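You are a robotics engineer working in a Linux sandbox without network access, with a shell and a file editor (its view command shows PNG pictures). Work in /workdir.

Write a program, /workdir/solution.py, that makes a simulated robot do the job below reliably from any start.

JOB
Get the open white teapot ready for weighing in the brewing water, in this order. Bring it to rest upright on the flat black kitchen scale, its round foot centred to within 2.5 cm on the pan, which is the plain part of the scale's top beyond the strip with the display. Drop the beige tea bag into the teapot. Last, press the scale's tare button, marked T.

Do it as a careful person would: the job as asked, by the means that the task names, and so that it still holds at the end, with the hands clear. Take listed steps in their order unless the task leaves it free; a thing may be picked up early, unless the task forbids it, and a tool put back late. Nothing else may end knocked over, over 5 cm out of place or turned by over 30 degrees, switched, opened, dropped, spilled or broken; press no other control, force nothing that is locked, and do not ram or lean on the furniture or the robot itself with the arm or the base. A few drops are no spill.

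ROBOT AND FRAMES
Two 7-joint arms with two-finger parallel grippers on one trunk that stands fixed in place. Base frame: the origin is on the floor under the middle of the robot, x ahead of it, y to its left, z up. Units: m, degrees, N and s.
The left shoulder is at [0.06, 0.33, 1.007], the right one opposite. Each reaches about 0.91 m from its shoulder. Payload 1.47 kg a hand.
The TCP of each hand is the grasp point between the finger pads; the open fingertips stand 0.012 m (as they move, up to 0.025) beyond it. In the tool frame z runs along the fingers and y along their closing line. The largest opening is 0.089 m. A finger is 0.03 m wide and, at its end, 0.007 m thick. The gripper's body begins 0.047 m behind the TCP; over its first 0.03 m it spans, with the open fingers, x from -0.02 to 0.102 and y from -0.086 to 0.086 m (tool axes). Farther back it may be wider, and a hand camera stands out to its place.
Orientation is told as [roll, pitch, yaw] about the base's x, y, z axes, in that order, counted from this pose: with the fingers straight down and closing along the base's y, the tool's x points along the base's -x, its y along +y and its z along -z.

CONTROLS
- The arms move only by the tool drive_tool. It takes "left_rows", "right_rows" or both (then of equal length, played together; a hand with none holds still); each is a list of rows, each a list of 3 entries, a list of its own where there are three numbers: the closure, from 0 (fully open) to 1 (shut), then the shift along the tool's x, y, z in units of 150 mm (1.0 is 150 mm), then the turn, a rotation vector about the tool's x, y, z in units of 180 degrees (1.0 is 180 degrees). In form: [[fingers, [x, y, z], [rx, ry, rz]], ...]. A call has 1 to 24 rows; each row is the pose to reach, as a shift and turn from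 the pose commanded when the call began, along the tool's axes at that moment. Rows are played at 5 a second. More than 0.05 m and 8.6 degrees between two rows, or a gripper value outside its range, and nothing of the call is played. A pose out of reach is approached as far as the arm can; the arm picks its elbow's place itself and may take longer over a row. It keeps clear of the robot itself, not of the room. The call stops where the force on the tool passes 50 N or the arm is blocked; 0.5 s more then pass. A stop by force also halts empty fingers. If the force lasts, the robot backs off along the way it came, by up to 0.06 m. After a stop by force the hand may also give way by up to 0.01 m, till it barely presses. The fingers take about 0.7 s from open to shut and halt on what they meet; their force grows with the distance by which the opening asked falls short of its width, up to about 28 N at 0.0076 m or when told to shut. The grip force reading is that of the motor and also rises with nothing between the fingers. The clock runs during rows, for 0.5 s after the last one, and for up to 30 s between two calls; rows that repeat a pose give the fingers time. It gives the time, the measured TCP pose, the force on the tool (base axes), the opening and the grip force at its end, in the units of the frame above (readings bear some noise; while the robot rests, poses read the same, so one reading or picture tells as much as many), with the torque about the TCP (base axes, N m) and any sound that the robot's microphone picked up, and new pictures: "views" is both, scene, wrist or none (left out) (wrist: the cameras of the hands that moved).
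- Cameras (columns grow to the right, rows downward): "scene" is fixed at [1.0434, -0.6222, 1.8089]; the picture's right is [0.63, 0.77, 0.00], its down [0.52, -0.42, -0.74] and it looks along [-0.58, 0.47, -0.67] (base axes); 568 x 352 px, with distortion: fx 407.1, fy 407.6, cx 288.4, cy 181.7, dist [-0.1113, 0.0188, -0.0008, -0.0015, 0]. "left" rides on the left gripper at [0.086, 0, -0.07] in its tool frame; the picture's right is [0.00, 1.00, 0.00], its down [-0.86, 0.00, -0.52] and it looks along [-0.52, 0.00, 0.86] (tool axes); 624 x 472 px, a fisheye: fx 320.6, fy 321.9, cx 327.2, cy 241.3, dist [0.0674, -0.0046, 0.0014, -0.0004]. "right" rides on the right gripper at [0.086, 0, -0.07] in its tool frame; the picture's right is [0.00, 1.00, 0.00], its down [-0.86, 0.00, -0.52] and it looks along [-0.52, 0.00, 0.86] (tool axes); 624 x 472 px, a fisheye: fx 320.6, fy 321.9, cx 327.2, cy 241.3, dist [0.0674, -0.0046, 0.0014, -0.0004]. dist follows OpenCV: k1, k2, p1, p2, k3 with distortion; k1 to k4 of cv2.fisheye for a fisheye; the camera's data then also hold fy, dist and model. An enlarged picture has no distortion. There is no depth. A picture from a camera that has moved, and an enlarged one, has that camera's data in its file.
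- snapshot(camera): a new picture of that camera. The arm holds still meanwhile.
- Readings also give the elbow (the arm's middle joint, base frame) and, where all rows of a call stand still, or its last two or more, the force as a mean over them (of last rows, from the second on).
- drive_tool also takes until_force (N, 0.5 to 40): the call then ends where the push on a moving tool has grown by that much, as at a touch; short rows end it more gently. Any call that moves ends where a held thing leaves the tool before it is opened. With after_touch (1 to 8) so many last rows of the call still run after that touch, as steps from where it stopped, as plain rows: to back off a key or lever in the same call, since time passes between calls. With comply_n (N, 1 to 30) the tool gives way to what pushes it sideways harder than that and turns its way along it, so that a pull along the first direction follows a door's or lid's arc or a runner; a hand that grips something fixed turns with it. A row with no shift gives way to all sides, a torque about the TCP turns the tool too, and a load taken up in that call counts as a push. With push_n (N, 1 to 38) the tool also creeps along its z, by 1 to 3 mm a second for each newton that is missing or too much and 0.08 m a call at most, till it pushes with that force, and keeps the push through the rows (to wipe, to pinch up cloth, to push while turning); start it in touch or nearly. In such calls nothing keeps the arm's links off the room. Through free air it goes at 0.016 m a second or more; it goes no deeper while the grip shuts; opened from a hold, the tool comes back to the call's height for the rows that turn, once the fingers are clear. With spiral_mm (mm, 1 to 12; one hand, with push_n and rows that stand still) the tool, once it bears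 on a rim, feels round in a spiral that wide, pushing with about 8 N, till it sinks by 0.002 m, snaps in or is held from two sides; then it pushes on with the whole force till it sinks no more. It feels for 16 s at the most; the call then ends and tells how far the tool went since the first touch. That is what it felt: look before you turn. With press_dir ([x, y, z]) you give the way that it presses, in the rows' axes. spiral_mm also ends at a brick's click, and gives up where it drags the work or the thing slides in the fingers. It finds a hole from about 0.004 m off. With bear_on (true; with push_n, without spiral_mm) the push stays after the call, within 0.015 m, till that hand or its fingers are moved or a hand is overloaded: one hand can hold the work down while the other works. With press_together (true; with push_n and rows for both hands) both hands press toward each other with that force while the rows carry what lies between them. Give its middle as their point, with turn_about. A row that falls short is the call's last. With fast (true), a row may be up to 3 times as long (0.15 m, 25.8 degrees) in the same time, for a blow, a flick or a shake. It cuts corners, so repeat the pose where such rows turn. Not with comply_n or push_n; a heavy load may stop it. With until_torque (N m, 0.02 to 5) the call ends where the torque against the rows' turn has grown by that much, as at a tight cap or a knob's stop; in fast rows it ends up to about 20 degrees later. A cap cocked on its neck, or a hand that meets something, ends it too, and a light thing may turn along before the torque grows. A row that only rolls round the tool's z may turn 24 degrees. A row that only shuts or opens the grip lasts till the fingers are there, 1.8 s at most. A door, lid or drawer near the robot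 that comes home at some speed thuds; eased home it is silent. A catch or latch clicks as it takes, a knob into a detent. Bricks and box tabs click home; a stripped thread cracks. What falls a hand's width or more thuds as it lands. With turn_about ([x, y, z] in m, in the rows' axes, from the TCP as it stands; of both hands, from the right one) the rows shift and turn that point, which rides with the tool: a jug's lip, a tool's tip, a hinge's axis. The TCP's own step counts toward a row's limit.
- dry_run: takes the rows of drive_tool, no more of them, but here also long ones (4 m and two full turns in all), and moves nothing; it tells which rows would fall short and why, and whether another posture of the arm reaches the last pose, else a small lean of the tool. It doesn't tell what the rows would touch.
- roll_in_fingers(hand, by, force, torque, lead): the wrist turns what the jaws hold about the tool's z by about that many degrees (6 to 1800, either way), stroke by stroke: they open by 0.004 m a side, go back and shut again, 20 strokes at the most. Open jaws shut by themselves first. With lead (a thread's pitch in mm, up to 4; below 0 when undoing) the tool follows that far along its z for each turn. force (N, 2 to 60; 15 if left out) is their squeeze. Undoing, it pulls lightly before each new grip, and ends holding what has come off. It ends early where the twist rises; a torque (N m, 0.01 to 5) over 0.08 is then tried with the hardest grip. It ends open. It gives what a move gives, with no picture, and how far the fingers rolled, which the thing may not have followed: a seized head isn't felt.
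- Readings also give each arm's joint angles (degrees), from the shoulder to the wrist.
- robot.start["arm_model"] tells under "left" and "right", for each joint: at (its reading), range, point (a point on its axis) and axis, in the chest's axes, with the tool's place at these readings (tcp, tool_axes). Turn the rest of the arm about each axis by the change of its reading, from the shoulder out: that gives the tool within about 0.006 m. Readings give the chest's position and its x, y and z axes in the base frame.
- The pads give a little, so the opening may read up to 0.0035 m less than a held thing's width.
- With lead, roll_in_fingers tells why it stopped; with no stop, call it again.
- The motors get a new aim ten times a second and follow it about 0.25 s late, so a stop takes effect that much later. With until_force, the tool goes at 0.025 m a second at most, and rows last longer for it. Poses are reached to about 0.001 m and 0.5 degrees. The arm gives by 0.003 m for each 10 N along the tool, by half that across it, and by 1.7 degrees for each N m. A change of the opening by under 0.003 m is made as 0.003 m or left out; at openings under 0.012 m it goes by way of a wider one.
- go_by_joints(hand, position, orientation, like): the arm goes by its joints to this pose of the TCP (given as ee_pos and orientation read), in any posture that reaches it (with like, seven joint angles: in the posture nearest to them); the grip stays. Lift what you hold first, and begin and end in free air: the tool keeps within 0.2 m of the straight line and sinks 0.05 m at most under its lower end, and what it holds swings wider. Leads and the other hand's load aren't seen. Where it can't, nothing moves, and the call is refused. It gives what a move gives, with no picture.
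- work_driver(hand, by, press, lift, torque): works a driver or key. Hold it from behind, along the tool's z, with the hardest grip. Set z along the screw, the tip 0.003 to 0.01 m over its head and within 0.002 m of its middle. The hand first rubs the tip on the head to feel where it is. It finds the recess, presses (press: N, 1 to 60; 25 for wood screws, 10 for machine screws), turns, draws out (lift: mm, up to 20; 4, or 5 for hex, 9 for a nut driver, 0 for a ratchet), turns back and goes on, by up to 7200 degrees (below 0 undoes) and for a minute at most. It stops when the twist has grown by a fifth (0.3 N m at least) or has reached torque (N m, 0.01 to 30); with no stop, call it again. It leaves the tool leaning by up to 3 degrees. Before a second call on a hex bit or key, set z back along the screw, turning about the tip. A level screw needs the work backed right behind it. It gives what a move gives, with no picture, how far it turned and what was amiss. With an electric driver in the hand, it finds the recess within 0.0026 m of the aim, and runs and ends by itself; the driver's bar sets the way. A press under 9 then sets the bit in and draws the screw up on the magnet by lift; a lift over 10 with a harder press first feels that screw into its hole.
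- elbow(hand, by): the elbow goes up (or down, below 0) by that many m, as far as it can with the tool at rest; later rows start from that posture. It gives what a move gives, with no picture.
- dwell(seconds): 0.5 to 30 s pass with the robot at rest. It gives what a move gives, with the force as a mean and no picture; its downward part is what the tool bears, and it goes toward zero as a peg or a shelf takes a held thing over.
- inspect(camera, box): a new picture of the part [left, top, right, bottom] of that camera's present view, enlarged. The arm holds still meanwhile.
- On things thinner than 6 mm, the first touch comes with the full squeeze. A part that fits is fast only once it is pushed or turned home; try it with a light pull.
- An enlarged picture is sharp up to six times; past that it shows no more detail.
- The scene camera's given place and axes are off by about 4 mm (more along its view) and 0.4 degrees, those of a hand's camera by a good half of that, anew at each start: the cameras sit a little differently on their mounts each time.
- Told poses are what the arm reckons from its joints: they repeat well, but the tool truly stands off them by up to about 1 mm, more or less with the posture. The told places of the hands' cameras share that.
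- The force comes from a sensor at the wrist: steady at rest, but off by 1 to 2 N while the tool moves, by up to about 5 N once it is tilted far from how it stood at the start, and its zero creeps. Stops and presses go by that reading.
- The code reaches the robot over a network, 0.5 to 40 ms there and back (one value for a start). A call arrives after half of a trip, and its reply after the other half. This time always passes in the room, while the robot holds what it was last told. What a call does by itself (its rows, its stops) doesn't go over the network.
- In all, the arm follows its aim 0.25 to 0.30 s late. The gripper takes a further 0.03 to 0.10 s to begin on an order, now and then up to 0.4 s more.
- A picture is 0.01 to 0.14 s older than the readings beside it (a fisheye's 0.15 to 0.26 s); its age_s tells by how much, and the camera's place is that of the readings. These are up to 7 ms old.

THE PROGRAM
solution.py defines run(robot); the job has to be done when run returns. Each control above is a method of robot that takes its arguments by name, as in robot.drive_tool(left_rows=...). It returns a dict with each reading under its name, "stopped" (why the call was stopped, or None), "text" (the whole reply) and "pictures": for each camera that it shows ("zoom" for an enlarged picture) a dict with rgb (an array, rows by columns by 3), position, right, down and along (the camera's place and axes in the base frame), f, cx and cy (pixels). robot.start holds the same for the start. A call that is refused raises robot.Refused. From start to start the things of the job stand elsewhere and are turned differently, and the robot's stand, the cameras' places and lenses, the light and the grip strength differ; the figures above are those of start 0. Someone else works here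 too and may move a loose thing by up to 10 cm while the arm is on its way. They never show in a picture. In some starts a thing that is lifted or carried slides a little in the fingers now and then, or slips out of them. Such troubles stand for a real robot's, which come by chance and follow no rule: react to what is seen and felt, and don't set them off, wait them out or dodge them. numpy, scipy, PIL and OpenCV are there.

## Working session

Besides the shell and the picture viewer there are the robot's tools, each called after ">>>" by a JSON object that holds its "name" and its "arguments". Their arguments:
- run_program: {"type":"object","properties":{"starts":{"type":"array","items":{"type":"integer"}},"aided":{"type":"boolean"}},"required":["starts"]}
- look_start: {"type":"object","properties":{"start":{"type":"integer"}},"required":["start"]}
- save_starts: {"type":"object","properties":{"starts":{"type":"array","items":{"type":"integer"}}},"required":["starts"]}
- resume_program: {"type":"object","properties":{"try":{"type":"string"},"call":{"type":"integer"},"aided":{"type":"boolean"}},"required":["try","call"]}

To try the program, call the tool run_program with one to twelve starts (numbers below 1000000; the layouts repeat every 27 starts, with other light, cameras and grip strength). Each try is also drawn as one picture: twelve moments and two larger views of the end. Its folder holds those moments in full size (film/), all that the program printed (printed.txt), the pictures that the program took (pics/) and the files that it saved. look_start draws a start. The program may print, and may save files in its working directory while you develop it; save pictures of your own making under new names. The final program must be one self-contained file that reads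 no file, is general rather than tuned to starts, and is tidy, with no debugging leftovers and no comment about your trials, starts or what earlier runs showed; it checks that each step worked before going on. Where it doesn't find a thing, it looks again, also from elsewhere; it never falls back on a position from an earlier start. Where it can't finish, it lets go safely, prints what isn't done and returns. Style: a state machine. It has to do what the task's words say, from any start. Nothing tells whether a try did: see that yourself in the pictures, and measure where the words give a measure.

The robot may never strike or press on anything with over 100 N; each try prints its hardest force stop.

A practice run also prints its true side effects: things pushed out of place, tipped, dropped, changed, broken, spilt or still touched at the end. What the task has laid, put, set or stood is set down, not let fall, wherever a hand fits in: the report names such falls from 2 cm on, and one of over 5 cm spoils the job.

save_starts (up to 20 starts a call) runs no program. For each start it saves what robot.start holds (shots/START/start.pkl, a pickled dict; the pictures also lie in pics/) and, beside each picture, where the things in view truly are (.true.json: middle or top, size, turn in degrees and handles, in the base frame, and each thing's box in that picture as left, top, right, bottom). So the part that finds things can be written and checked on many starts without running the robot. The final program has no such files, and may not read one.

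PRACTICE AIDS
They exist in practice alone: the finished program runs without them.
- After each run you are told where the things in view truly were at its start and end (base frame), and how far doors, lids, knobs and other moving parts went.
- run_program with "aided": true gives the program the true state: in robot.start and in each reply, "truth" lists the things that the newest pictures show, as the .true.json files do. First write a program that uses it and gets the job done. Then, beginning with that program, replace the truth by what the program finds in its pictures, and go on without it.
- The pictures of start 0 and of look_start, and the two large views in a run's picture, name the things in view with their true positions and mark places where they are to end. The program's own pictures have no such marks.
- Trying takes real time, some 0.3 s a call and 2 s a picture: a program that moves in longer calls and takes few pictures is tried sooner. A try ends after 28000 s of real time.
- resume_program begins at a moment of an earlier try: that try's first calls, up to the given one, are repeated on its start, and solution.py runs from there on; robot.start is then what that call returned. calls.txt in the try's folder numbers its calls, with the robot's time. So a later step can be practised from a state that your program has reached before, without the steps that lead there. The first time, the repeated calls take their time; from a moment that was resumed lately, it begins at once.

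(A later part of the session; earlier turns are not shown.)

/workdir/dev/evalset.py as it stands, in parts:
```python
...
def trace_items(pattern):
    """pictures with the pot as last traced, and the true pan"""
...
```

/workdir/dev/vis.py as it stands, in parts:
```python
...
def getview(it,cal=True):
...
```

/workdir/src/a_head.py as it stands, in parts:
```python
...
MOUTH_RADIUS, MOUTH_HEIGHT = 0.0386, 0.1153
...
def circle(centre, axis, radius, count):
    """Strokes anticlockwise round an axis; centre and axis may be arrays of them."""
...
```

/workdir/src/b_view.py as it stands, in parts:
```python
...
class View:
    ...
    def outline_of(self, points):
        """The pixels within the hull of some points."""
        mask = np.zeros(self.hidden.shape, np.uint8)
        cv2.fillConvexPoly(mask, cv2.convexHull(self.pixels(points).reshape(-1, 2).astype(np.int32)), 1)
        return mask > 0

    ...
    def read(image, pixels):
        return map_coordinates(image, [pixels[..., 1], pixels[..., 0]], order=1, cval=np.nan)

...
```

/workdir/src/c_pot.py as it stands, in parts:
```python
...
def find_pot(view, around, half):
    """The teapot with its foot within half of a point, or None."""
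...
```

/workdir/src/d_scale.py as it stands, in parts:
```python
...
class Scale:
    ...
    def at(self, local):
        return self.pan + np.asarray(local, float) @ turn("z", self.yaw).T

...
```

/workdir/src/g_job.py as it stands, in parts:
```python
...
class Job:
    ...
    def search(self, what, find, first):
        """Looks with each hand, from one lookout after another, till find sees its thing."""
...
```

>>> {"name": "run_program", "arguments": {"starts": [0,27,30,22,13,9,6,1]}}

```text
start 0: the program ran to its end; ended at 212 s after 149 calls; force stops 0; side effects: none; picture: runs/021_start0/film.png
truly, at the start (base frame, m): teapot middle [0.719, -0.074, 0.969], turned -180.0 degrees; kitchen scale pan top [0.778, 0.13, 0.928], turned -92.0 degrees; tea bag middle [0.7, 0.32, 0.915]; kitchen scale tare button middle [0.672, 0.078, 0.929], slid to -0.0 (shut 0.0, open 0.002)
truly, at the end (base frame, m): teapot middle [0.782, 0.13, 0.987], turned -179.0 degrees; kitchen scale pan top [0.778, 0.13, 0.928], turned -92.0 degrees; tea bag middle [0.775, 0.14, 0.941]; teapot top [0.779, 0.13, 0.936], turned -179.0 degrees; kitchen scale tare button middle [0.672, 0.078, 0.929], slid to -0.0 (shut 0.0, open 0.002); large cup button middle [0.788, 0.344, 1.09], slid to -0.0 (shut 0.0, open 0.002); small cup button middle [0.788, 0.37, 1.09], slid to -0.0 (shut 0.0, open 0.002); power button middle [0.788, 0.452, 1.09], slid to -0.0 (shut 0.0, open 0.002); coffee machine lid middle [0.842, 0.4, 1.145], turned to -0.0 degrees (shut 0.0, open 100.0); kitchen scale middle [0.76, 0.13, 0.919], turned -92.0 degrees; dishwasher program dial middle [0.641, 0.194, 0.777], turned to 0.0 degrees (shut 0.0, open 240.0)
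truly, parts that move: kitchen scale tare button slides from 0 (shut) to 2 (open) mm: -0 at the start, -0 to 0.4 on the way, -0 at the end; large cup button slides from 0 (shut) to 2 (open) mm: -0 at the start, -0 to -0 on the way, -0 at the end; small cup button slides from 0 (shut) to 2 (open) mm: -0 at the start, -0 to -0 on the way, -0 at the end; coffee machine lid turns from 0 (shut) to 100 (open) degrees: -0 at the start, -0 to -0 on the way, -0 at the end; dishwasher program dial turns from 0 (shut) to 240 (open) degrees: 0 at the start, 0 to 0 on the way, 0 at the end; power button slides from 0 (shut) to 2 (open) mm: -0 at the start, -0 to -0 on the way, -0 at the end; microwave power dial turns from 0 (shut) to 180 (open) degrees: 180 at the start, 180 to 180 on the way, 180 at the end; microwave timer dial turns from 0 (shut) to 300 (open) degrees: 0 at the start, 0 to 0 on the way, 0 at the end
survey reach_for_pot grip_pot carry_pot recover survey reach_for_pot grip_pot carry_pot reach_for_pot grip_pot carry_pot check_pot seek_bag reach_for_bag grip_bag drop_bag check_pot press_tare
fault ('potout', 0.03)
Trouble in carry_pot: injected: it left the tool
heard 141 click
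Done: teapot centred on the scale; tea bag in the teapot; tare pressed

start 27: the program ran to its end; ended at 219 s after 149 calls; force stops 0; side effects: none; picture: runs/021_start27/film.png
truly, at the start (base frame, m): teapot middle [0.719, -0.074, 0.969], turned -180.0 degrees; kitchen scale pan top [0.778, 0.129, 0.928], turned -92.0 degrees; tea bag middle [0.7, 0.32, 0.915]; kitchen scale tare button middle [0.672, 0.078, 0.929], slid to -0.0 (shut 0.0, open 0.002)
truly, at the end (base frame, m): teapot middle [0.783, 0.132, 0.987], turned -177.0 degrees; kitchen scale pan top [0.778, 0.129, 0.928], turned -92.0 degrees; tea bag middle [0.773, 0.133, 0.941]; teapot top [0.779, 0.132, 0.936], turned -177.0 degrees; kitchen scale tare button middle [0.672, 0.078, 0.929], slid to -0.0 (shut 0.0, open 0.002); large cup button middle [0.788, 0.344, 1.09], slid to -0.0 (shut 0.0, open 0.002); small cup button middle [0.788, 0.37, 1.09], slid to -0.0 (shut 0.0, open 0.002); power button middle [0.788, 0.452, 1.09], slid to -0.0 (shut 0.0, open 0.002); coffee machine lid middle [0.842, 0.4, 1.145], turned to -0.0 degrees (shut 0.0, open 100.0); kitchen scale middle [0.76, 0.13, 0.919], turned -92.0 degrees; dishwasher program dial middle [0.641, 0.194, 0.777], turned to 0.0 degrees (shut 0.0, open 240.0)
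truly, parts that move: kitchen scale tare button slides from 0 (shut) to 2 (open) mm: -0 at the start, -0 to 1.1 on the way, -0 at the end; large cup button slides from 0 (shut) to 2 (open) mm: -0 at the start, -0 to -0 on the way, -0 at the end; small cup button slides from 0 (shut) to 2 (open) mm: -0 at the start, -0 to -0 on the way, -0 at the end; power button slides from 0 (shut) to 2 (open) mm: -0 at the start, -0 to -0 on the way, -0 at the end; coffee machine lid turns from 0 (shut) to 100 (open) degrees: -0 at the start, -0 to -0 on the way, -0 at the end; dishwasher program dial turns from 0 (shut) to 240 (open) degrees: 0 at the start, 0 to 0 on the way, 0 at the end; microwave power dial turns from 0 (shut) to 180 (open) degrees: 180 at the start, 180 to 180 on the way, 180 at the end; microwave timer dial turns from 0 (shut) to 300 (open) degrees: 0 at the start, 0 to 0 on the way, 0 at the end
survey reach_for_pot grip_pot carry_pot recover survey reach_for_pot grip_pot carry_pot reach_for_pot grip_pot carry_pot check_pot seek_bag reach_for_bag grip_bag drop_bag check_pot press_tare
fault ('potout', 0.025)
Trouble in carry_pot: injected: it left the tool
heard 141 click
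Done: teapot centred on the scale; tea bag in the teapot; tare pressed

start 30: the program ran to its end; ended at 288 s after 201 calls; force stops 0; side effects: none; picture: runs/021_start30/film.png
truly, at the start (base frame, m): teapot middle [0.72, -0.161, 0.969], turned -180.0 degrees; kitchen scale pan top [0.778, 0.13, 0.928], turned -92.0 degrees; tea bag middle [0.7, 0.32, 0.915]; kitchen scale tare button middle [0.672, 0.078, 0.929], slid to -0.0 (shut 0.0, open 0.002)
truly, at the end (base frame, m): teapot middle [0.782, 0.127, 0.987], turned -177.0 degrees; kitchen scale pan top [0.778, 0.131, 0.928], turned -92.0 degrees; tea bag middle [0.773, 0.129, 0.941]; teapot top [0.778, 0.127, 0.936], turned -177.0 degrees; kitchen scale tare button middle [0.672, 0.079, 0.929], slid to -0.0 (shut 0.0, open 0.002); large cup button middle [0.788, 0.344, 1.09], slid to -0.0 (shut 0.0, open 0.002); small cup button middle [0.788, 0.37, 1.09], slid to -0.0 (shut 0.0, open 0.002); power button middle [0.788, 0.452, 1.09], slid to -0.0 (shut 0.0, open 0.002); coffee machine lid middle [0.842, 0.4, 1.145], turned to -0.0 degrees (shut 0.0, open 100.0); kitchen scale middle [0.76, 0.131, 0.919], turned -92.0 degrees; dishwasher program dial middle [0.641, 0.194, 0.777], turned to 0.0 degrees (shut 0.0, open 240.0)
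truly, parts that move: kitchen scale tare button slides from 0 (shut) to 2 (open) mm: -0 at the start, -0 to 1.5 on the way, -0 at the end; large cup button slides from 0 (shut) to 2 (open) mm: -0 at the start, -0 to -0 on the way, -0 at the end; small cup button slides from 0 (shut) to 2 (open) mm: -0 at the start, -0 to -0 on the way, -0 at the end; power button slides from 0 (shut) to 2 (open) mm: -0 at the start, -0 to -0 on the way, -0 at the end; coffee machine lid turns from 0 (shut) to 100 (open) degrees: -0 at the start, -0 to -0 on the way, -0 at the end; dishwasher program dial turns from 0 (shut) to 240 (open) degrees: 0 at the start, 0 to 0 on the way, 0 at the end; microwave power dial turns from 0 (shut) to 180 (open) degrees: 180 at the start, 180 to 180 on the way, 180 at the end; microwave timer dial turns from 0 (shut) to 300 (open) degrees: 0 at the start, 0 to 0 on the way, 0 at the end
survey reach_for_pot grip_pot carry_pot reach_for_pot grip_pot carry_pot recover survey reach_for_pot grip_pot carry_pot recover survey reach_for_pot grip_pot carry_pot reach_for_pot grip_pot carry_pot check_pot seek_bag reach_for_bag grip_bag drop_bag check_pot press_tare
fault ('potout', 0.035)
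Trouble in carry_pot: the teapot doesn't hang in the fingers
Trouble in carry_pot: injected: it left the tool
heard 193 click
Done: teapot centred on the scale; tea bag in the teapot; tare pressed

start 22: the program ran to its end; ended at 254 s after 174 calls; force stops 0; side effects: none; picture: runs/021_start22/film.png
truly, at the start (base frame, m): teapot middle [0.725, -0.212, 0.969], turned -180.0 degrees; kitchen scale pan top [0.778, 0.129, 0.928], turned -92.0 degrees; tea bag middle [0.7, 0.32, 0.915]; kitchen scale tare button middle [0.672, 0.078, 0.929], slid to -0.0 (shut 0.0, open 0.002)
truly, at the end (base frame, m): teapot middle [0.78, 0.13, 0.987], turned 179.0 degrees; kitchen scale pan top [0.778, 0.129, 0.928], turned -92.0 degrees; tea bag middle [0.77, 0.132, 0.941]; teapot top [0.776, 0.13, 0.936], turned 179.0 degrees; kitchen scale tare button middle [0.672, 0.078, 0.929], slid to -0.0 (shut 0.0, open 0.002); large cup button middle [0.788, 0.344, 1.09], slid to -0.0 (shut 0.0, open 0.002); small cup button middle [0.788, 0.37, 1.09], slid to -0.0 (shut 0.0, open 0.002); power button middle [0.788, 0.452, 1.09], slid to -0.0 (shut 0.0, open 0.002); coffee machine lid middle [0.842, 0.4, 1.145], turned to -0.0 degrees (shut 0.0, open 100.0); kitchen scale middle [0.76, 0.13, 0.919], turned -92.0 degrees; dishwasher program dial middle [0.641, 0.194, 0.777], turned to 0.0 degrees (shut 0.0, open 240.0)
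truly, parts that move: kitchen scale tare button slides from 0 (shut) to 2 (open) mm: -0 at the start, -0 to 0.9 on the way, -0 at the end; large cup button slides from 0 (shut) to 2 (open) mm: -0 at the start, -0 to -0 on the way, -0 at the end; small cup button slides from 0 (shut) to 2 (open) mm: -0 at the start, -0 to -0 on the way, -0 at the end; power button slides from 0 (shut) to 2 (open) mm: -0 at the start, -0 to -0 on the way, -0 at the end; coffee machine lid turns from 0 (shut) to 100 (open) degrees: -0 at the start, -0 to -0 on the way, -0 at the end; dishwasher program dial turns from 0 (shut) to 240 (open) degrees: 0 at the start, 0 to 0 on the way, 0 at the end; microwave power dial turns from 0 (shut) to 180 (open) degrees: 180 at the start, 180 to 180 on the way, 180 at the end; microwave timer dial turns from 0 (shut) to 300 (open) degrees: 0 at the start, 0 to 0 on the way, 0 at the end
survey reach_for_pot grip_pot carry_pot reach_for_pot grip_pot carry_pot recover survey reach_for_pot grip_pot carry_pot reach_for_pot grip_pot carry_pot check_pot seek_bag reach_for_bag grip_bag drop_bag check_pot press_tare
fault ('potout', 0.03)
Trouble in carry_pot: injected: it left the tool
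heard 166 click
Done: teapot centred on the scale; tea bag in the teapot; tare pressed

start 13: the program ran to its end; ended at 171 s after 121 calls; force stops 0; side effects: none; picture: runs/021_start13/film.png
truly, at the start (base frame, m): teapot middle [0.667, -0.118, 0.969], turned -180.0 degrees; kitchen scale pan top [0.728, 0.129, 0.928], turned -92.0 degrees; tea bag middle [0.65, 0.32, 0.915]; kitchen scale tare button middle [0.622, 0.078, 0.929], slid to -0.0 (shut 0.0, open 0.002)
truly, at the end (base frame, m): teapot middle [0.734, 0.132, 0.987], turned -129.0 degrees; kitchen scale tare button middle [0.622, 0.078, 0.929], slid to -0.0 (shut 0.0, open 0.002); large cup button middle [0.738, 0.344, 1.09], slid to -0.0 (shut 0.0, open 0.002); small cup button middle [0.738, 0.37, 1.09], slid to -0.0 (shut 0.0, open 0.002); power button middle [0.738, 0.452, 1.09], slid to -0.0 (shut 0.0, open 0.002); coffee machine lid middle [0.792, 0.4, 1.145], turned to -0.0 degrees (shut 0.0, open 100.0); kitchen scale middle [0.71, 0.13, 0.919], turned -92.0 degrees; drip tray middle [0.804, 0.4, 0.936], turned -90.0 degrees; dishwasher program dial middle [0.591, 0.194, 0.777], turned to 0.0 degrees (shut 0.0, open 240.0)
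truly, parts that move: kitchen scale tare button slides from 0 (shut) to 2 (open) mm: -0 at the start, -0 to 0.8 on the way, -0 at the end; large cup button slides from 0 (shut) to 2 (open) mm: -0 at the start, -0 to -0 on the way, -0 at the end; small cup button slides from 0 (shut) to 2 (open) mm: -0 at the start, -0 to -0 on the way, -0 at the end; power button slides from 0 (shut) to 2 (open) mm: -0 at the start, -0 to -0 on the way, -0 at the end; coffee machine lid turns from 0 (shut) to 100 (open) degrees: -0 at the start, -0 to -0 on the way, -0 at the end; dishwasher program dial turns from 0 (shut) to 240 (open) degrees: 0 at the start, 0 to 0 on the way, 0 at the end; microwave power dial turns from 0 (shut) to 180 (open) degrees: 180 at the start, 180 to 180 on the way, 180 at the end; microwave timer dial turns from 0 (shut) to 300 (open) degrees: 0 at the start, 0 to 0 on the way, 0 at the end
survey reach_for_pot grip_pot carry_pot recover survey reach_for_pot grip_pot carry_pot check_pot seek_bag reach_for_bag grip_bag drop_bag check_pot press_tare
fault ('potout', 0.03)
Trouble in carry_pot: injected: it left the tool
heard 113 click
Done: teapot centred on the scale; tea bag in the teapot; tare pressed

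start 9: the program ran to its end; ended at 161 s after 122 calls; force stops 0; side effects: none; picture: runs/021_start9/film.png
truly, at the start (base frame, m): teapot middle [0.625, -0.055, 0.969], turned -180.0 degrees; kitchen scale pan top [0.678, 0.129, 0.928], turned -92.0 degrees; tea bag middle [0.6, 0.32, 0.915]; kitchen scale tare button middle [0.572, 0.078, 0.929], slid to -0.0 (shut 0.0, open 0.002)
truly, at the end (base frame, m): teapot middle [0.682, 0.129, 0.987], turned 179.0 degrees; kitchen scale pan top [0.678, 0.129, 0.928], turned -92.0 degrees; tea bag middle [0.673, 0.133, 0.941]; teapot top [0.678, 0.129, 0.936], turned 179.0 degrees; kitchen scale tare button middle [0.572, 0.078, 0.929], slid to -0.0 (shut 0.0, open 0.002); large cup button middle [0.688, 0.344, 1.09], slid to -0.0 (shut 0.0, open 0.002); small cup button middle [0.688, 0.37, 1.09], slid to -0.0 (shut 0.0, open 0.002); coffee machine lid middle [0.742, 0.4, 1.145], turned to -0.0 degrees (shut 0.0, open 100.0); power button middle [0.688, 0.452, 1.09], slid to -0.0 (shut 0.0, open 0.002); kitchen scale middle [0.66, 0.13, 0.919], turned -92.0 degrees; drip tray middle [0.754, 0.4, 0.936], turned -90.0 degrees; pod coffee machine middle [0.862, 0.4, 1.029], turned -90.0 degrees; dishwasher program dial middle [0.541, 0.194, 0.777], turned to 0.0 degrees (shut 0.0, open 240.0)
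truly, parts that move: kitchen scale tare button slides from 0 (shut) to 2 (open) mm: -0 at the start, -0 to 1.6 on the way, -0 at the end; large cup button slides from 0 (shut) to 2 (open) mm: -0 at the start, -0 to -0 on the way, -0 at the end; small cup button slides from 0 (shut) to 2 (open) mm: -0 at the start, -0 to -0 on the way, -0 at the end; coffee machine lid turns from 0 (shut) to 100 (open) degrees: -0 at the start, -0 to -0 on the way, -0 at the end; power button slides from 0 (shut) to 2 (open) mm: -0 at the start, -0 to -0 on the way, -0 at the end; dishwasher program dial turns from 0 (shut) to 240 (open) degrees: 0 at the start, 0 to 0 on the way, 0 at the end; microwave power dial turns from 0 (shut) to 180 (open) degrees: 180 at the start, 180 to 180 on the way, 180 at the end; microwave timer dial turns from 0 (shut) to 300 (open) degrees: 0 at the start, 0 to 0 on the way, 0 at the end
survey reach_for_pot grip_pot carry_pot check_pot seek_bag reach_for_bag grip_bag drop_bag check_pot seek_bag reach_for_bag grip_bag drop_bag check_pot press_tare
fault ('bag', 4, 0.5)
heard 114 click
Done: teapot centred on the scale; tea bag in the teapot; tare pressed

start 6: the program ran to its end; ended at 163 s after 122 calls; force stops 0; side effects: none; picture: runs/021_start6/film.png
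truly, at the start (base frame, m): teapot middle [0.62, -0.045, 0.969], turned -180.0 degrees; kitchen scale pan top [0.678, 0.179, 0.928], turned -92.0 degrees; tea bag middle [0.6, 0.37, 0.915]; kitchen scale tare button middle [0.572, 0.128, 0.929], slid to -0.0 (shut 0.0, open 0.002); large cup button middle [0.688, 0.394, 1.09], slid to -0.0 (shut 0.0, open 0.002)
truly, at the end (base frame, m): teapot middle [0.681, 0.18, 0.987], turned -180.0 degrees; kitchen scale pan top [0.678, 0.179, 0.928], turned -92.0 degrees; tea bag middle [0.671, 0.182, 0.941]; teapot top [0.678, 0.18, 0.936], turned -180.0 degrees; kitchen scale tare button middle [0.572, 0.128, 0.929], slid to -0.0 (shut 0.0, open 0.002); large cup button middle [0.688, 0.394, 1.09], slid to -0.0 (shut 0.0, open 0.002); small cup button middle [0.688, 0.42, 1.09], slid to -0.0 (shut 0.0, open 0.002); coffee machine lid middle [0.742, 0.45, 1.145], turned to -0.0 degrees (shut 0.0, open 100.0); kitchen scale middle [0.66, 0.18, 0.919], turned -92.0 degrees; power button middle [0.688, 0.502, 1.09], slid to -0.0 (shut 0.0, open 0.002); drip tray middle [0.754, 0.45, 0.936], turned -90.0 degrees; pod coffee machine middle [0.862, 0.45, 1.029], turned -90.0 degrees
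truly, parts that move: kitchen scale tare button slides from 0 (shut) to 2 (open) mm: -0 at the start, -0 to 1.5 on the way, -0 at the end; large cup button slides from 0 (shut) to 2 (open) mm: -0 at the start, -0 to -0 on the way, -0 at the end; small cup button slides from 0 (shut) to 2 (open) mm: -0 at the start, -0 to -0 on the way, -0 at the end; coffee machine lid turns from 0 (shut) to 100 (open) degrees: -0 at the start, -0 to -0 on the way, -0 at the end; power button slides from 0 (shut) to 2 (open) mm: -0 at the start, -0 to -0 on the way, -0 at the end; dishwasher program dial turns from 0 (shut) to 240 (open) degrees: 0 at the start, 0 to 0 on the way, 0 at the end; microwave power dial turns from 0 (shut) to 180 (open) degrees: 180 at the start, 180 to 180 on the way, 180 at the end; microwave timer dial turns from 0 (shut) to 300 (open) degrees: 0 at the start, 0 to 0 on the way, 0 at the end
survey reach_for_pot grip_pot carry_pot check_pot seek_bag reach_for_bag grip_bag drop_bag check_pot seek_bag reach_for_bag grip_bag drop_bag check_pot press_tare
fault ('bag', 4, 0.5)
heard 114 click
Done: teapot centred on the scale; tea bag in the teapot; tare pressed

start 1: the program ran to its end; ended at 197 s after 148 calls; force stops 0; side effects: none; picture: runs/021_start1/film.png
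truly, at the start (base frame, m): teapot middle [0.622, -0.117, 0.969], turned -180.0 degrees; kitchen scale pan top [0.678, 0.129, 0.928], turned -92.0 degrees; tea bag middle [0.6, 0.32, 0.915]; kitchen scale tare button middle [0.572, 0.078, 0.929], slid to -0.0 (shut 0.0, open 0.002)
truly, at the end (base frame, m): teapot middle [0.683, 0.13, 0.987], turned 179.0 degrees; kitchen scale pan top [0.678, 0.129, 0.928], turned -92.0 degrees; tea bag middle [0.675, 0.134, 0.941]; teapot top [0.679, 0.13, 0.936], turned 179.0 degrees; kitchen scale tare button middle [0.572, 0.078, 0.929], slid to -0.0 (shut 0.0, open 0.002); large cup button middle [0.688, 0.344, 1.09], slid to -0.0 (shut 0.0, open 0.002); small cup button middle [0.688, 0.37, 1.09], slid to -0.0 (shut 0.0, open 0.002); coffee machine lid middle [0.742, 0.4, 1.145], turned to -0.0 degrees (shut 0.0, open 100.0); power button middle [0.688, 0.452, 1.09], slid to -0.0 (shut 0.0, open 0.002); kitchen scale middle [0.66, 0.13, 0.919], turned -92.0 degrees; drip tray middle [0.754, 0.4, 0.936], turned -90.0 degrees; pod coffee machine middle [0.862, 0.4, 1.029], turned -90.0 degrees
truly, parts that move: kitchen scale tare button slides from 0 (shut) to 2 (open) mm: -0 at the start, -0 to 1.2 on the way, -0 at the end; large cup button slides from 0 (shut) to 2 (open) mm: -0 at the start, -0 to -0 on the way, -0 at the end; small cup button slides from 0 (shut) to 2 (open) mm: -0 at the start, -0 to -0 on the way, -0 at the end; coffee machine lid turns from 0 (shut) to 100 (open) degrees: -0 at the start, -0 to -0 on the way, -0 at the end; power button slides from 0 (shut) to 2 (open) mm: -0 at the start, -0 to -0 on the way, -0 at the end; dishwasher program dial turns from 0 (shut) to 240 (open) degrees: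 0 at the start, 0 to 0 on the way, 0 at the end; microwave power dial turns from 0 (shut) to 180 (open) degrees: 180 at the start, 180 to 180 on the way, 180 at the end; microwave timer dial turns from 0 (shut) to 300 (open) degrees: 0 at the start, 0 to 0 on the way, 0 at the end
survey reach_for_pot grip_pot carry_pot check_pot seek_bag reach_for_bag grip_bag drop_bag check_pot seek_bag reach_for_bag free_bag check_pot seek_bag reach_for_bag grip_bag drop_bag check_pot press_tare
fault ('bag', 4, 0.4)
heard 140 click
Done: teapot centred on the scale; tea bag in the teapot; tare pressed
```

```bash
cd /workdir && sed -n 1,70p runs/021_start30/full.txt | cut -c1-200; echo ------; tail -32 runs/021_start13/full.txt | cut -c1-200; echo -----; tail -12 runs/021_start0/full.txt | cut -c1-200
```

```text
[0 0] fault ('potout', 0.035)
[2 6.4] STATE survey
[7 9.8]     camera_error [-0.0003 -0.0005  0.0019] 
[7 9.8]     find_pot None [0.38 0.71]
[7 9.8]     fit_scale scale [0.7769 0.13   0.9299] yaw -2.0 [2.42 1.  ]
[7 9.8]     find_scale scale [0.7769 0.13   0.9299] yaw -2.0 [2.42 1.  ]
[10 14.3]     camera_error [ 0.0017 -0.0004  0.0014] 
[10 14.3]     find_pot pot [ 0.7177 -0.1618  0.9094] tilt 1.1 yaw 0 [0.96 1.  ]
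[10 14.3] STATE reach_for_pot
[14 20.7]     find_pot pot [ 0.7168 -0.1601  0.9113] tilt 0.7 yaw -2 [0.87 1.  ]
[14 20.7]     fit_scale None [2.42 0.68]
[14 20.7]     find_scale None 
[17 24.6]     find_pot pot [ 0.7163 -0.1605  0.9109] tilt 0.2 yaw -2 [0.84 1.  ]
[17 24.6]     fit_scale None [2.42 0.23]
[17 24.6]     fit_scale None [1.78 0.15]
[17 24.6]     find_scale None [1.78 0.15]
[17 24.6] STATE grip_pot
[21 32.4] STATE carry_pot
[24 34.7]     held_pot pot [ 0.7107 -0.1606  0.9272] tilt 2.6 yaw -2 lift -6.1 w 0.0060 [0.87 0.83]
[28 38.4]     held_pot pot [ 0.7019 -0.062   0.9277] tilt 2.6 yaw -2 lift -6.2 w 0.0060 [0.87 0.62]
[34 47.4]     set_pot_down pot [ 0.7024 -0.0613  0.9132] tilt 2.5 yaw -2 lift 0.0 w 0.0200 [0.87 0.62]
[34 47.4] STATE reach_for_pot
[39 56.1]     find_pot pot [ 0.7041 -0.0612  0.9106] tilt 0.9 yaw -2 [0.91 1.  ]
[39 56.1]     fit_scale scale [0.7792 0.1298 0.9289] yaw -2.6 [1.78 0.97]
[42 58.9]     find_pot pot [ 0.7031 -0.0606  0.9109] tilt 0.4 yaw -4 [0.89 0.97]
[42 58.9]     fit_scale None [1.78 0.3 ]
[42 58.9]     find_scale None 
[42 58.9] STATE grip_pot
[46 66.6] STATE carry_pot
[49 69.8] Trouble in carry_pot: the teapot doesn't hang in the fingers
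[49 69.8] STATE recover
[54 77.9] STATE survey
[59 85.0]     find_pot pot [ 0.7127 -0.0641  0.9113] tilt 1.1 yaw 0 [0.9 1. ]
[59 85.0]     fit_scale scale [0.7761 0.1294 0.9289] yaw -2.0 [2.5 1. ]
[59 85.0]     find_scale scale [0.7761 0.1294 0.9289] yaw -2.0 [2.5 1. ]
[62 89.3]     find_pot pot [ 0.7171 -0.0665  0.9088] tilt 0.6 yaw -2 [0.92 1.  ]
[62 89.3] STATE reach_for_pot
[66 97.0]     find_pot pot [ 0.7174 -0.0655  0.91  ] tilt 0.4 yaw -2 [0.91 0.94]
[66 97.0]     fit_scale scale [0.7791 0.1296 0.9288] yaw -2.4 [2.5 1. ]
[69 99.5]     find_pot pot [ 0.717 -0.065  0.911] tilt 0.3 yaw -4 [0.87 1.  ]
[69 99.5]     fit_scale None [2.5  0.11]
[69 99.5]     find_scale None 
[69 99.5] STATE grip_pot
[73 108.2] STATE carry_pot
[76 111.2]     held_pot pot [ 0.7149 -0.0637  0.9238] tilt 0.8 yaw -2 lift -6.6 w 0.0064 [1. 1.]
[79 113.6]     held_pot pot [ 0.727  -0.0242  0.927 ] tilt 1.0 yaw -2 lift -6.6 w 0.0064 [1. 1.]
[84 120.3] Trouble in carry_pot: injected: it left the tool
[84 120.3] STATE recover
[89 127.0] STATE survey
[94 134.0]     find_pot pot [0.7566 0.0113 0.9226] tilt 14.9 yaw 16 [0.83 1.  ]
[94 134.0]     fit_scale scale [0.7768 0.1299 0.9285] yaw -1.7 [2.5  0.99]
[94 134.0]     find_scale scale [0.7768 0.1299 0.9285] yaw -1.7 [2.5  0.99]
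[97 138.5]     find_pot pot [0.7567 0.0113 0.9227] tilt 14.8 yaw 16 [0.85 1.  ]
[97 138.5] STATE reach_for_pot
[101 145.0]     find_pot pot [0.7624 0.0081 0.9222] tilt 13.9 yaw 14 [0.85 1.  ]
[101 145.0]     fit_scale scale [0.7782 0.1302 0.9284] yaw -1.8 [2.5 1. ]
[104 148.3]     find_pot pot [0.7635 0.0076 0.9213] tilt 13.2 yaw 12 [0.79 0.94]
[104 148.3]     fit_scale None [2.5 0. ]
[104 148.3]     fit_scale None [1.56 0.15]
[104 148.3]     find_scale None [1.56 0.15]
[104 148.3] STATE grip_pot
[108 156.8] STATE carry_pot
[111 160.3]     held_pot pot [0.7635 0.0076 0.9516] tilt 0.0 yaw 14 lift -6.2 w 0.0056 [0.87 0.62]
[115 164.1]     held_pot pot [ 0.6984 -0.0605  0.9429] tilt 3.1 yaw 14 lift -6.4 w 0.0056 [0.8 1. ]
[121 173.7]     set_pot_down pot [ 0.7021 -0.0619  0.9154] tilt 2.8 yaw 14 lift 0.2 w 0.0200 [0.8 1. ]
[121 173.7] STATE reach_for_pot
[126 182.1]     find_pot pot [ 0.7064 -0.0621  0.9111] tilt 0.9 yaw 14 [0.91 1.  ]
[126 182.1]     fit_scale scale [0.78   0.1301 0.9286] yaw -2.7 [1.56 1.  ]
[129 184.6]     find_pot pot [ 0.7056 -0.0617  0.9119] tilt 0.5 yaw 14 [0.82 1.  ]
[129 184.6]     fit_scale None [1.56 0.3 ]
------
[71 104.9]     set_pot_down pot [0.7287 0.1304 0.9292] tilt 2.4 yaw 52 lift 0.0 w 0.0199 [0.93 1.  ]
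[71 104.9] STATE check_pot
[75 110.0]     find_pot pot [0.7337 0.13   0.9272] tilt 0.8 yaw 52 [0.85 1.  ]
[75 110.0]     fit_scale scale [0.7285 0.1298 0.9278] yaw -2.3 [1.97 1.  ]
[75 110.0]     find_scale scale [0.7285 0.1298 0.9278] yaw -2.3 [1.97 1.  ]
[75 110.0]     bag_inside False 0.0
[75 110.0] STATE seek_bag
[78 114.5]     find_bag bag [0.651  0.3196 0.9178] yaw 17.8 [0.89 1.  ]
[78 114.5] STATE reach_for_bag
[82 118.8]     find_bag bag [0.6506 0.3197 0.9178] yaw 21.4 [0.89 1.  ]
[85 122.0]     find_bag bag [0.6496 0.3199 0.9178] yaw 20.3 [0.81 1.  ]
[85 122.0] STATE grip_bag
[93 132.4]     bag_between True 0.97
[93 132.4] STATE drop_bag
[96 135.3]     bag_between True 0.73
[96 135.3]     find_pot pot [0.7324 0.1303 0.9292] tilt 0.6 yaw 18 [0.75 1.  ]
[100 143.5] STATE check_pot
[105 147.2]     find_pot pot [0.7336 0.1299 0.9271] tilt 0.8 yaw 52 [0.88 1.  ]
[105 147.2]     fit_scale scale [0.7284 0.1295 0.9276] yaw -2.3 [1.93 1.  ]
[105 147.2]     find_scale scale [0.7284 0.1295 0.9276] yaw -2.3 [1.93 1.  ]
[105 147.2]     bag_inside True 0.26
[105 147.2] STATE press_tare
[110 154.0]     find_pot pot [0.7323 0.1288 0.9268] tilt 0.4 yaw 54 [0.92 0.92]
[110 154.0]     fit_scale scale [0.7281 0.1298 0.9273] yaw -2.0 [2.68 1.  ]
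[110 154.0]     find_scale scale [0.7281 0.1298 0.9273] yaw -2.0 [2.68 1.  ]
[110 154.0]     shows_weight True [1.03 1.11]
[113 160.8] heard 113 click
[118 166.3]     find_pot pot [0.7325 0.1288 0.9266] tilt 0.4 yaw 54 [0.94 0.94]
[118 166.3]     fit_scale scale [0.7283 0.1301 0.927 ] yaw -1.8 [2.71 1.  ]
[118 166.3]     find_scale scale [0.7283 0.1301 0.927 ] yaw -1.8 [2.71 1.  ]
[118 166.3]     shows_weight False [0.03 0.01]
[121 171.4] Done: teapot centred on the scale; tea bag in the teapot; tare pressed
-----
[133 182.5]     bag_inside True 0.27
[133 182.5] STATE press_tare
[138 193.0]     find_pot pot [0.7781 0.1301 0.928 ] tilt 0.3 yaw 0 [0.85 1.  ]
[138 193.0]     fit_scale scale [0.7769 0.1292 0.9268] yaw -2.2 [2.47 1.  ]
[138 193.0]     find_scale scale [0.7769 0.1292 0.9268] yaw -2.2 [2.47 1.  ]
[138 193.0]     shows_weight True [1.13]
[141 200.5] heard 141 click
[146 206.1]     find_pot pot [0.7783 0.1305 0.9283] tilt 0.4 yaw 0 [0.85 1.  ]
[146 206.1]     fit_scale scale [0.7771 0.1295 0.9274] yaw -2.1 [2.67 1.  ]
[146 206.1]     find_scale scale [0.7771 0.1295 0.9274] yaw -2.1 [2.67 1.  ]
[146 206.1]     shows_weight False [0.05]
[149 211.9] Done: teapot centred on the scale; tea bag in the teapot; tare pressed
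```

View /workdir/runs/021_start13/film.png

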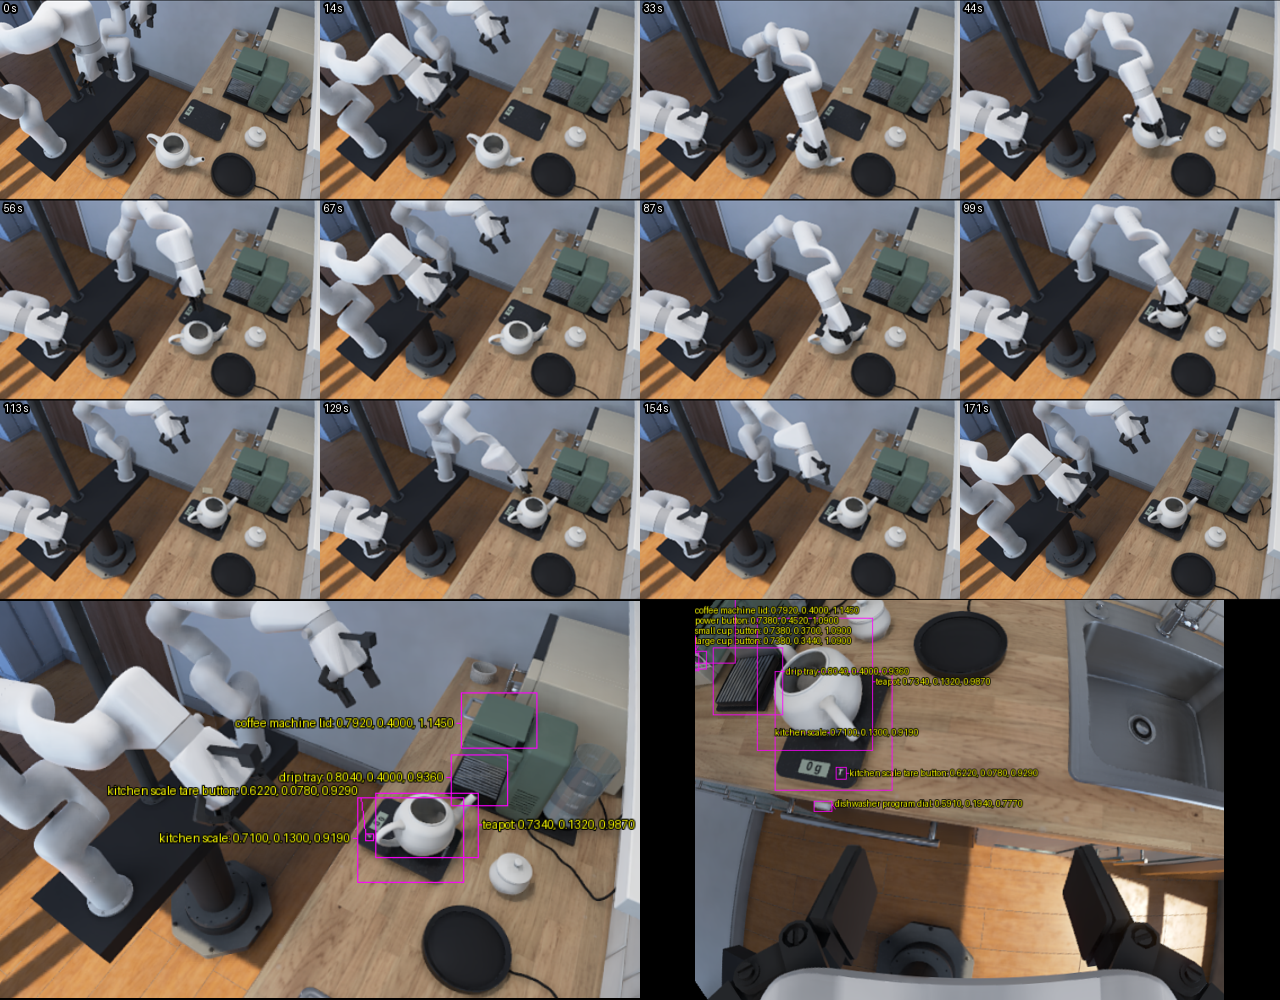

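```bash
cd /workdir && echo inside; grep -h "bag_inside" runs/01[6-9]_*/full.txt runs/02*_*/full.txt | awk '{print $4,$5}' | sort | uniq -c | tr '\n' ';'; echo; echo between; grep -h "bag_between" runs/01[6-9]_*/full.txt runs/02*_*/full.txt | awk '{print $4,substr($5,1,3)}' | sort | uniq -c | tr '\n' ';'; echo; echo ink;  grep -h "shows_weight" runs/01[6-9]_*/full.txt runs/02*_*/full.txt | sed 's/.*shows_weight//' | sort | uniq -c | tr '\n' ';'; echo; grep -c "camera_error None" runs/01[6-9]_*/full.txt runs/02*_*/full.txt | grep -v ":0"
```

```text
inside
     89 False 0.0;      1 True 0.08;      1 True 0.1;      1 True 0.11;      2 True 0.13;      1 True 0.14;      1 True 0.16;      4 True 0.18;      1 True 0.19;      2 True 0.2;      1 True 0.21;      3 True 0.22;      2 True 0.23;      3 True 0.24;      7 True 0.25;     10 True 0.26;      7 True 0.27;      3 True 0.28;
between
      1 False 0.1;      9 True 0.6;     25 True 0.7;     51 True 0.8;     38 True 0.9;     16 True 1.0;
ink
      2  False [0.02];      1  False [0.03 0.01];     14  False [0.03];      1  False [0.04 0.02];      1  False [0.04 0.03];     13  False [0.04];     12  False [0.05];      3  False [0.06];      1  False [0.07];      1  False [0.08];      1  False [0.31 0.06];      2  True [0.71];      1  True [0.75];      1  True [0.76];      1  True [0.77 0.73];      2  True [0.77];      2  True [0.78];      1  True [0.82 0.91];      2  True [0.84];      2  True [0.85];      1  True [0.86];      1  True [0.88];      1  True [0.89];      2  True [0.91];      1  True [0.92];      2  True [0.93];      2  True [0.94];      4  True [0.95];      1  True [0.96];      1  True [0.97];      1  True [0.98];      1  True [0.99];      2  True [0.9];      4  True [1.01];      1  True [1.02];      1  True [1.03 1.11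];      2  True [1.03];      2  True [1.05];      1  True [1.09 1.19];      2  True [1.12];      1  True [1.13];      1  True [1.14];      1  True [1.18];
runs/020_start5/full.txt:1
runs/021_start0/full.txt:1
```

```bash
cd /workdir && grep -H "bag_inside True 0\.\(0\|1[0-4]\|1$\)" runs/01[6-9]_*/full.txt runs/02*_*/full.txt; cat mont.py; grep -B2 -A3 "camera_error None" runs/020_start5/full.txt runs/021_start0/full.txt | cut -c1-170
```

```text
runs/016_start18/full.txt:[73 95.6]     bag_inside True 0.14
runs/017_start29/full.txt:[73 94.3]     bag_inside True 0.11
runs/017_start32/full.txt:[83 107.2]     bag_inside True 0.13
runs/019_start12/full.txt:[196 258.7]     bag_inside True 0.1
runs/020_start12/full.txt:[129 173.6]     bag_inside True 0.08
runs/021_start22/full.txt:[158 224.2]     bag_inside True 0.13
import sys
from PIL import Image, ImageDraw
def mont(files,out,cols=3,scale=1.0):
    ims=[Image.open(f).convert('RGB') for f in files]
    ims=[im.resize((int(im.width*scale),int(im.height*scale)),Image.LANCZOS) for im in ims]
    w=max(i.width for i in ims);h=max(i.height for i in ims)
    rows=(len(ims)+cols-1)//cols
    M=Image.new('RGB',(w*cols,h*rows))
    for i,im in enumerate(ims):
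        ImageDraw.Draw(im).text((3,3),'/'.join(files[i].split('/')[-3:]).replace('/pics',''),fill=(255,255,0))
        M.paste(im,((i%cols)*w,(i//cols)*h))
    M.save(out)
if __name__=='__main__':
    mont(sys.argv[4:],sys.argv[1],int(sys.argv[2]),float(sys.argv[3]))
runs/020_start5/full.txt-[7 10.4]     fit_scale scale [0.728  0.181  0.9278] yaw -1.6 [2.54 1.  ]
runs/020_start5/full.txt-[7 10.4]     find_scale scale [0.728  0.181  0.9278] yaw -1.6 [2.54 1.  ]
runs/020_start5/full.txt:[10 14.8]     camera_error None 
runs/020_start5/full.txt-[10 14.8]     find_pot pot [ 0.6724 -0.0193  0.9131] tilt 0.9 yaw 0 [0.92 1.  ]
runs/020_start5/full.txt-[10 14.8] STATE reach_for_pot
runs/020_start5/full.txt-[14 21.6]     find_pot pot [ 0.6716 -0.0154  0.9109] tilt 0.6 yaw 0 [0.89 1.  ]
--
runs/021_start0/full.txt-[7 9.7]     fit_scale scale [0.7767 0.1309 0.926 ] yaw -1.7 [2.58 1.  ]
runs/021_start0/full.txt-[7 9.7]     find_scale scale [0.7767 0.1309 0.926 ] yaw -1.7 [2.58 1.  ]
runs/021_start0/full.txt:[10 14.2]     camera_error None 
runs/021_start0/full.txt-[10 14.2]     find_pot pot [ 0.7161 -0.0769  0.9079] tilt 0.8 yaw 0 [0.9 1. ]
runs/021_start0/full.txt-[10 14.2] STATE reach_for_pot
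runs/021_start0/full.txt-[14 21.4]     find_pot pot [ 0.7161 -0.0718  0.9099] tilt 0.6 yaw 0 [0.95 1.  ]
```

```bash
cd /workdir && cat dev/evalset.py | head -60; python - <<'E'
import glob,re,os
# map call number -> picture: pictures are numbered by calls.txt
for r,c in (('016_start18',73),('017_start29',73),('017_start32',83),('019_start12',196),('020_start12',129),('021_start22',158)):
    print(r,c,sorted(os.path.basename(p) for p in glob.glob(f'runs/{r}/pics/*.png'))[-5:])
E
```

```text
exec(open('/workdir/dev/vis.py').read())
np.set_printoptions(suppress=True,linewidth=150)
import re
def trace_items(pattern):
    """pictures with the pot as last traced, and the true pan"""
    for r in sorted(glob.glob('/workdir/'+pattern)):
        run=os.path.basename(r)
        if not os.path.exists(r+'/full.txt'): continue
        txt=open(r+'/full.txt').read()
        ms=re.search(r'find_scale scale \[([^\]]*)\] yaw (\S+)',txt)
        if not ms: continue
        pan=np.array(ms.group(1).split(),float)
        pan=np.array([min((0.678,0.728,0.778),key=lambda x:abs(x-pan[0])),min((0.13,0.18),key=lambda x:abs(x-pan[1])),0.928])
        pots=[(int(a),Pot(np.array(b.split(),float),UP,float(c))) for a,b,c in re.findall(r'\[(\d+) [\d.]+\]\s+(?:find_pot|held_pot) pot \[([^\]]*)\] tilt \S+ yaw (\S+)',txt)]
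        states=[(int(a),b) for a,b in re.findall(r'\[(\d+) [\d.]+\] STATE (\w+)',txt)]
        for it in items('runs/'+run):
            c=it['call']
            it['what']=set(re.findall(r'\[%d [\d.]+\]\s+(\w+)'%c,txt))
            it['state']=([b for a,b in states if a<c] or ['?'])[-1]
            ps=[p for a,p in pots if a<=c]
            if not ps: continue
            if it['state']=='carry_pot' and 'find_scale' in it['what']: ps=[Pot(pan+0.016*UP,UP,ps[-1].yaw)]
            it['pot']=ps[-1]; it['pan']=pan
            yield it
016_start18 73 ['075_left.png', '078_left.png', '089_left.png', '095_right.png', '105_right.png']
017_start29 73 ['074_left.png', '077_left.png', '088_left.png', '094_right.png', '104_right.png']
017_start32 83 ['086_left.png', '089_left.png', '100_left.png', '107_right.png', '116_right.png']
019_start12 196 ['215_left.png', '218_left.png', '228_left.png', '234_right.png', '243_right.png']
020_start12 129 ['140_left.png', '143_left.png', '153_left.png', '159_right.png', '168_right.png']
021_start22 158 ['174_left.png', '178_left.png', '187_left.png', '193_right.png', '202_right.png']
```

```bash
cd /workdir && python mont.py pics/inside_low.png 3 0.8 runs/016_start18/pics/089_left.png runs/017_start29/pics/088_left.png runs/017_start32/pics/100_left.png runs/019_start12/pics/228_left.png runs/020_start12/pics/153_left.png runs/021_start22/pics/187_left.png
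```

```text
(no output)
```

View /workdir/pics/inside_low.png

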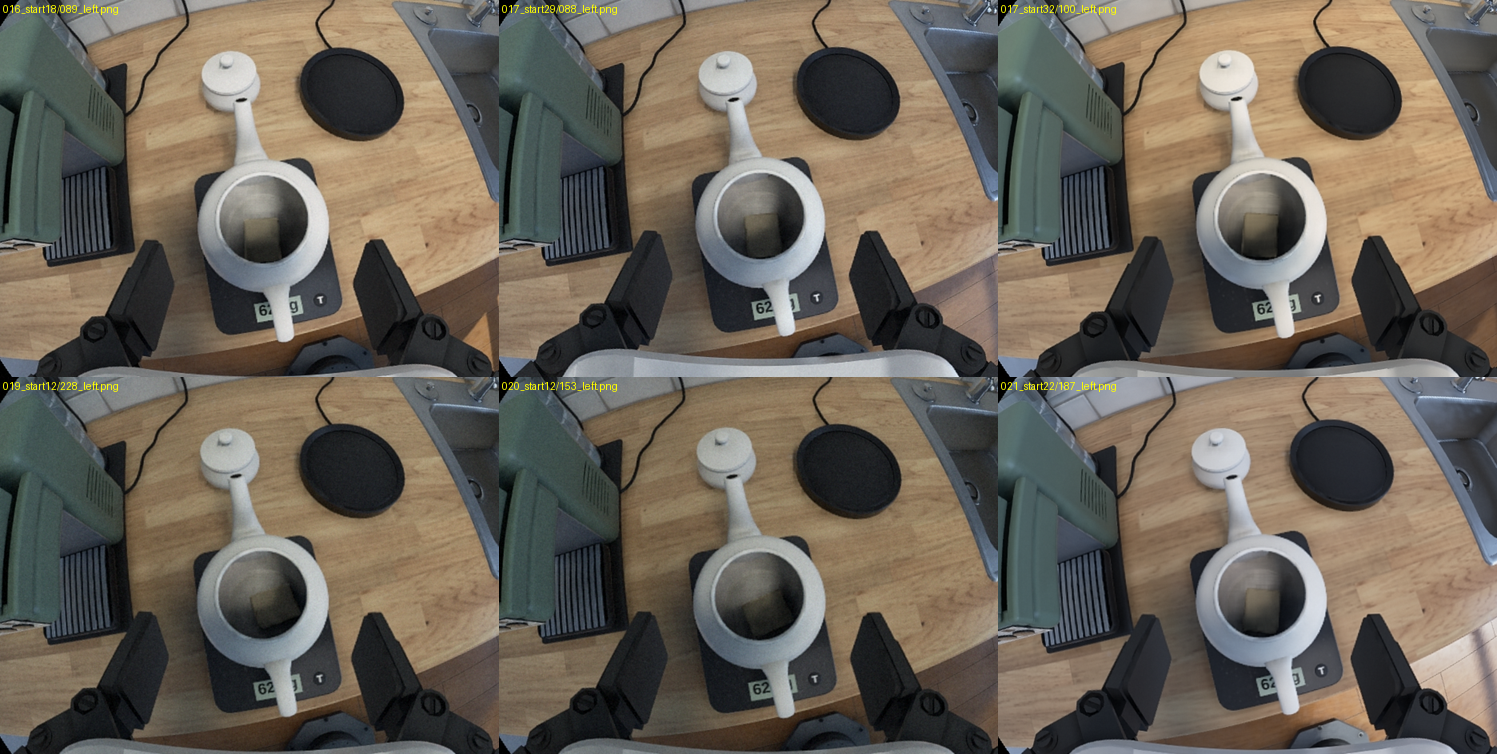

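```bash
cd /workdir && cat dev/vis.py | head -50; cat > /tmp/ins.py <<'E'
exec(open('/workdir/dev/evalset.py').read())
rows=[]
for pat in ('runs/01[4-9]_*','runs/02*'):
  for it in trace_items(pat):
    if 'bag_inside' not in it['what']: continue
    txt=open('/workdir/runs/'+it['name'].split('/')[1]+'/full.txt').read() if False else None
    rows.append(it)
print(len(rows), rows[0].keys())
E
python /tmp/ins.py
```

```text
import sys,time,glob; sys.path.insert(0,'/workdir/dev')
from data import *
from PIL import Image
DEBUG={}
for _f in sorted(glob.glob('/workdir/src/[a-e]_*.py')): exec(compile(open(_f).read(),_f,'exec'))
CAL={}
def getview(it,cal=True):
    P=pic(it['path']); o=it['o']; h=it['cam']; p=np.array(o[h+'_ee_pos']); R=ori(*o[h+'_orientation']); w=o[h+'_gripper_width']
    k=(it['run'],h)
    if k not in CAL:
        f=sorted(glob.glob(f"/workdir/runs/{it['run']}/pics/0*_{h}.json"))[1][:-5]
        i0=next(i for i in items('runs/'+it['run']) if i['path']==f); o0=i0['o']
        CAL[k]=camera_error(View(pic(f)),np.array(o0[h+'_ee_pos']),ori(*o0[h+'_orientation']),o0[h+'_gripper_width'])
    v=View(P,R@CAL[k] if cal else 0.0); v.hidden|=gripper_pixels(v,p,R,w); v.rgb=P['rgb']; v.R=R; v.p=p; v.w=w
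    return v
def draw(v,models,z=2):
    im=cv2.resize(v.rgb,None,fx=z,fy=z,interpolation=cv2.INTER_CUBIC)
    for m in models:
        for u in (v.pixels(m).mean(-2).reshape(-1,2)+0.5)*z-0.5: cv2.circle(im,(int(round(u[0])),int(round(u[1]))),1,(255,0,0),-1)
    return im
def sheet(ims,cols,path='/tmp/m.png'):
    ims=list(ims)+[ims[0]*0]*(-len(ims)%cols)
    Image.fromarray(np.vstack([np.hstack(ims[i:i+cols]) for i in range(0,len(ims),cols)])).save(path)
143 dict_keys(['path', 'run', 'n', 'call', 'cam', 'T', 'o', 'what', 'state', 'pot', 'pan'])
```

```bash
cd /workdir && cat > /tmp/ins.py <<'E'
exec(open('/workdir/dev/evalset.py').read())
def cal(it):
    try: return getview(it)
    except Exception: return getview(it,False)
rows=[]
for pat in ('runs/01[4-9]_*','runs/02*'):
  for it in trace_items(pat):
    if 'bag_inside' not in it['what']: continue
    txt=open('/workdir/runs/'+it['run']+'/full.txt').read()
    m=re.search(r'\[%d [\d.]+\]\s+bag_inside (\w+) (\S+)'%it['call'],txt)
    v=cal(it); pot=find_pot(v,it['pot'].foot,0.05)
    if pot is None: print('nopot',it['path']); continue
    mouth = v.outline_of(circle(pot.at(MOUTH_HEIGHT), pot.axis, [MOUTH_RADIUS - 0.003], 24)) & ~v.hidden
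    out=[]
    for off,sig in ((10,2),(10,3.5),(3,3),(3,4)):
        g,b=(cv2.GaussianBlur(np.exp(c)-10+off,(0,0),sig) for c in (v.green,v.blue))
        y=np.log(g/b)[mouth]
        out+= [np.percentile(y,95)-np.percentile(y,50)]
    y=cv2.GaussianBlur(v.green-v.blue,(0,0),2.0)[mouth]
    out+=[np.percentile(y,96)-np.percentile(y,55)]
    y=cv2.GaussianBlur(v.green-v.blue,(0,0),3.5)[mouth]
    out+=[np.percentile(y,95)-np.percentile(y,40)]
    y=cv2.GaussianBlur(v.green-0.75*v.blue-0.25*v.red,(0,0),3.5)[mouth]
    out+=[np.percentile(y,95)-np.percentile(y,40)]
    y=cv2.GaussianBlur(v.green-0.5*v.blue-0.5*v.red,(0,0),3.5)[mouth]
    out+=[np.percentile(y,95)-np.percentile(y,40)]
    rows.append((m.group(1)=='True',out,it['path']))
T=np.array([r[1] for r in rows if r[0]]);F=np.array([r[1] for r in rows if not r[0]])
print(len(T),len(F))
print('T min',T.min(0).round(3),'\nT p10',np.percentile(T,10,0).round(3),'\nT med',np.median(T,0).round(3),'\nF max',F.max(0).round(3),'\nF med',np.median(F,0).round(3))
E
python /tmp/ins.py
```

```text
52 91
T min [0.081 0.076 0.09  0.086 0.082 0.087 0.061 0.033] 
T p10 [0.112 0.107 0.118 0.114 0.113 0.11  0.074 0.036] 
T med [0.121 0.118 0.128 0.125 0.121 0.121 0.079 0.038] 
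F max [0.045 0.046 0.048 0.048 0.038 0.063 0.038 0.016] 
F med [0.012 0.012 0.014 0.013 0.011 0.017 0.009 0.005]
```

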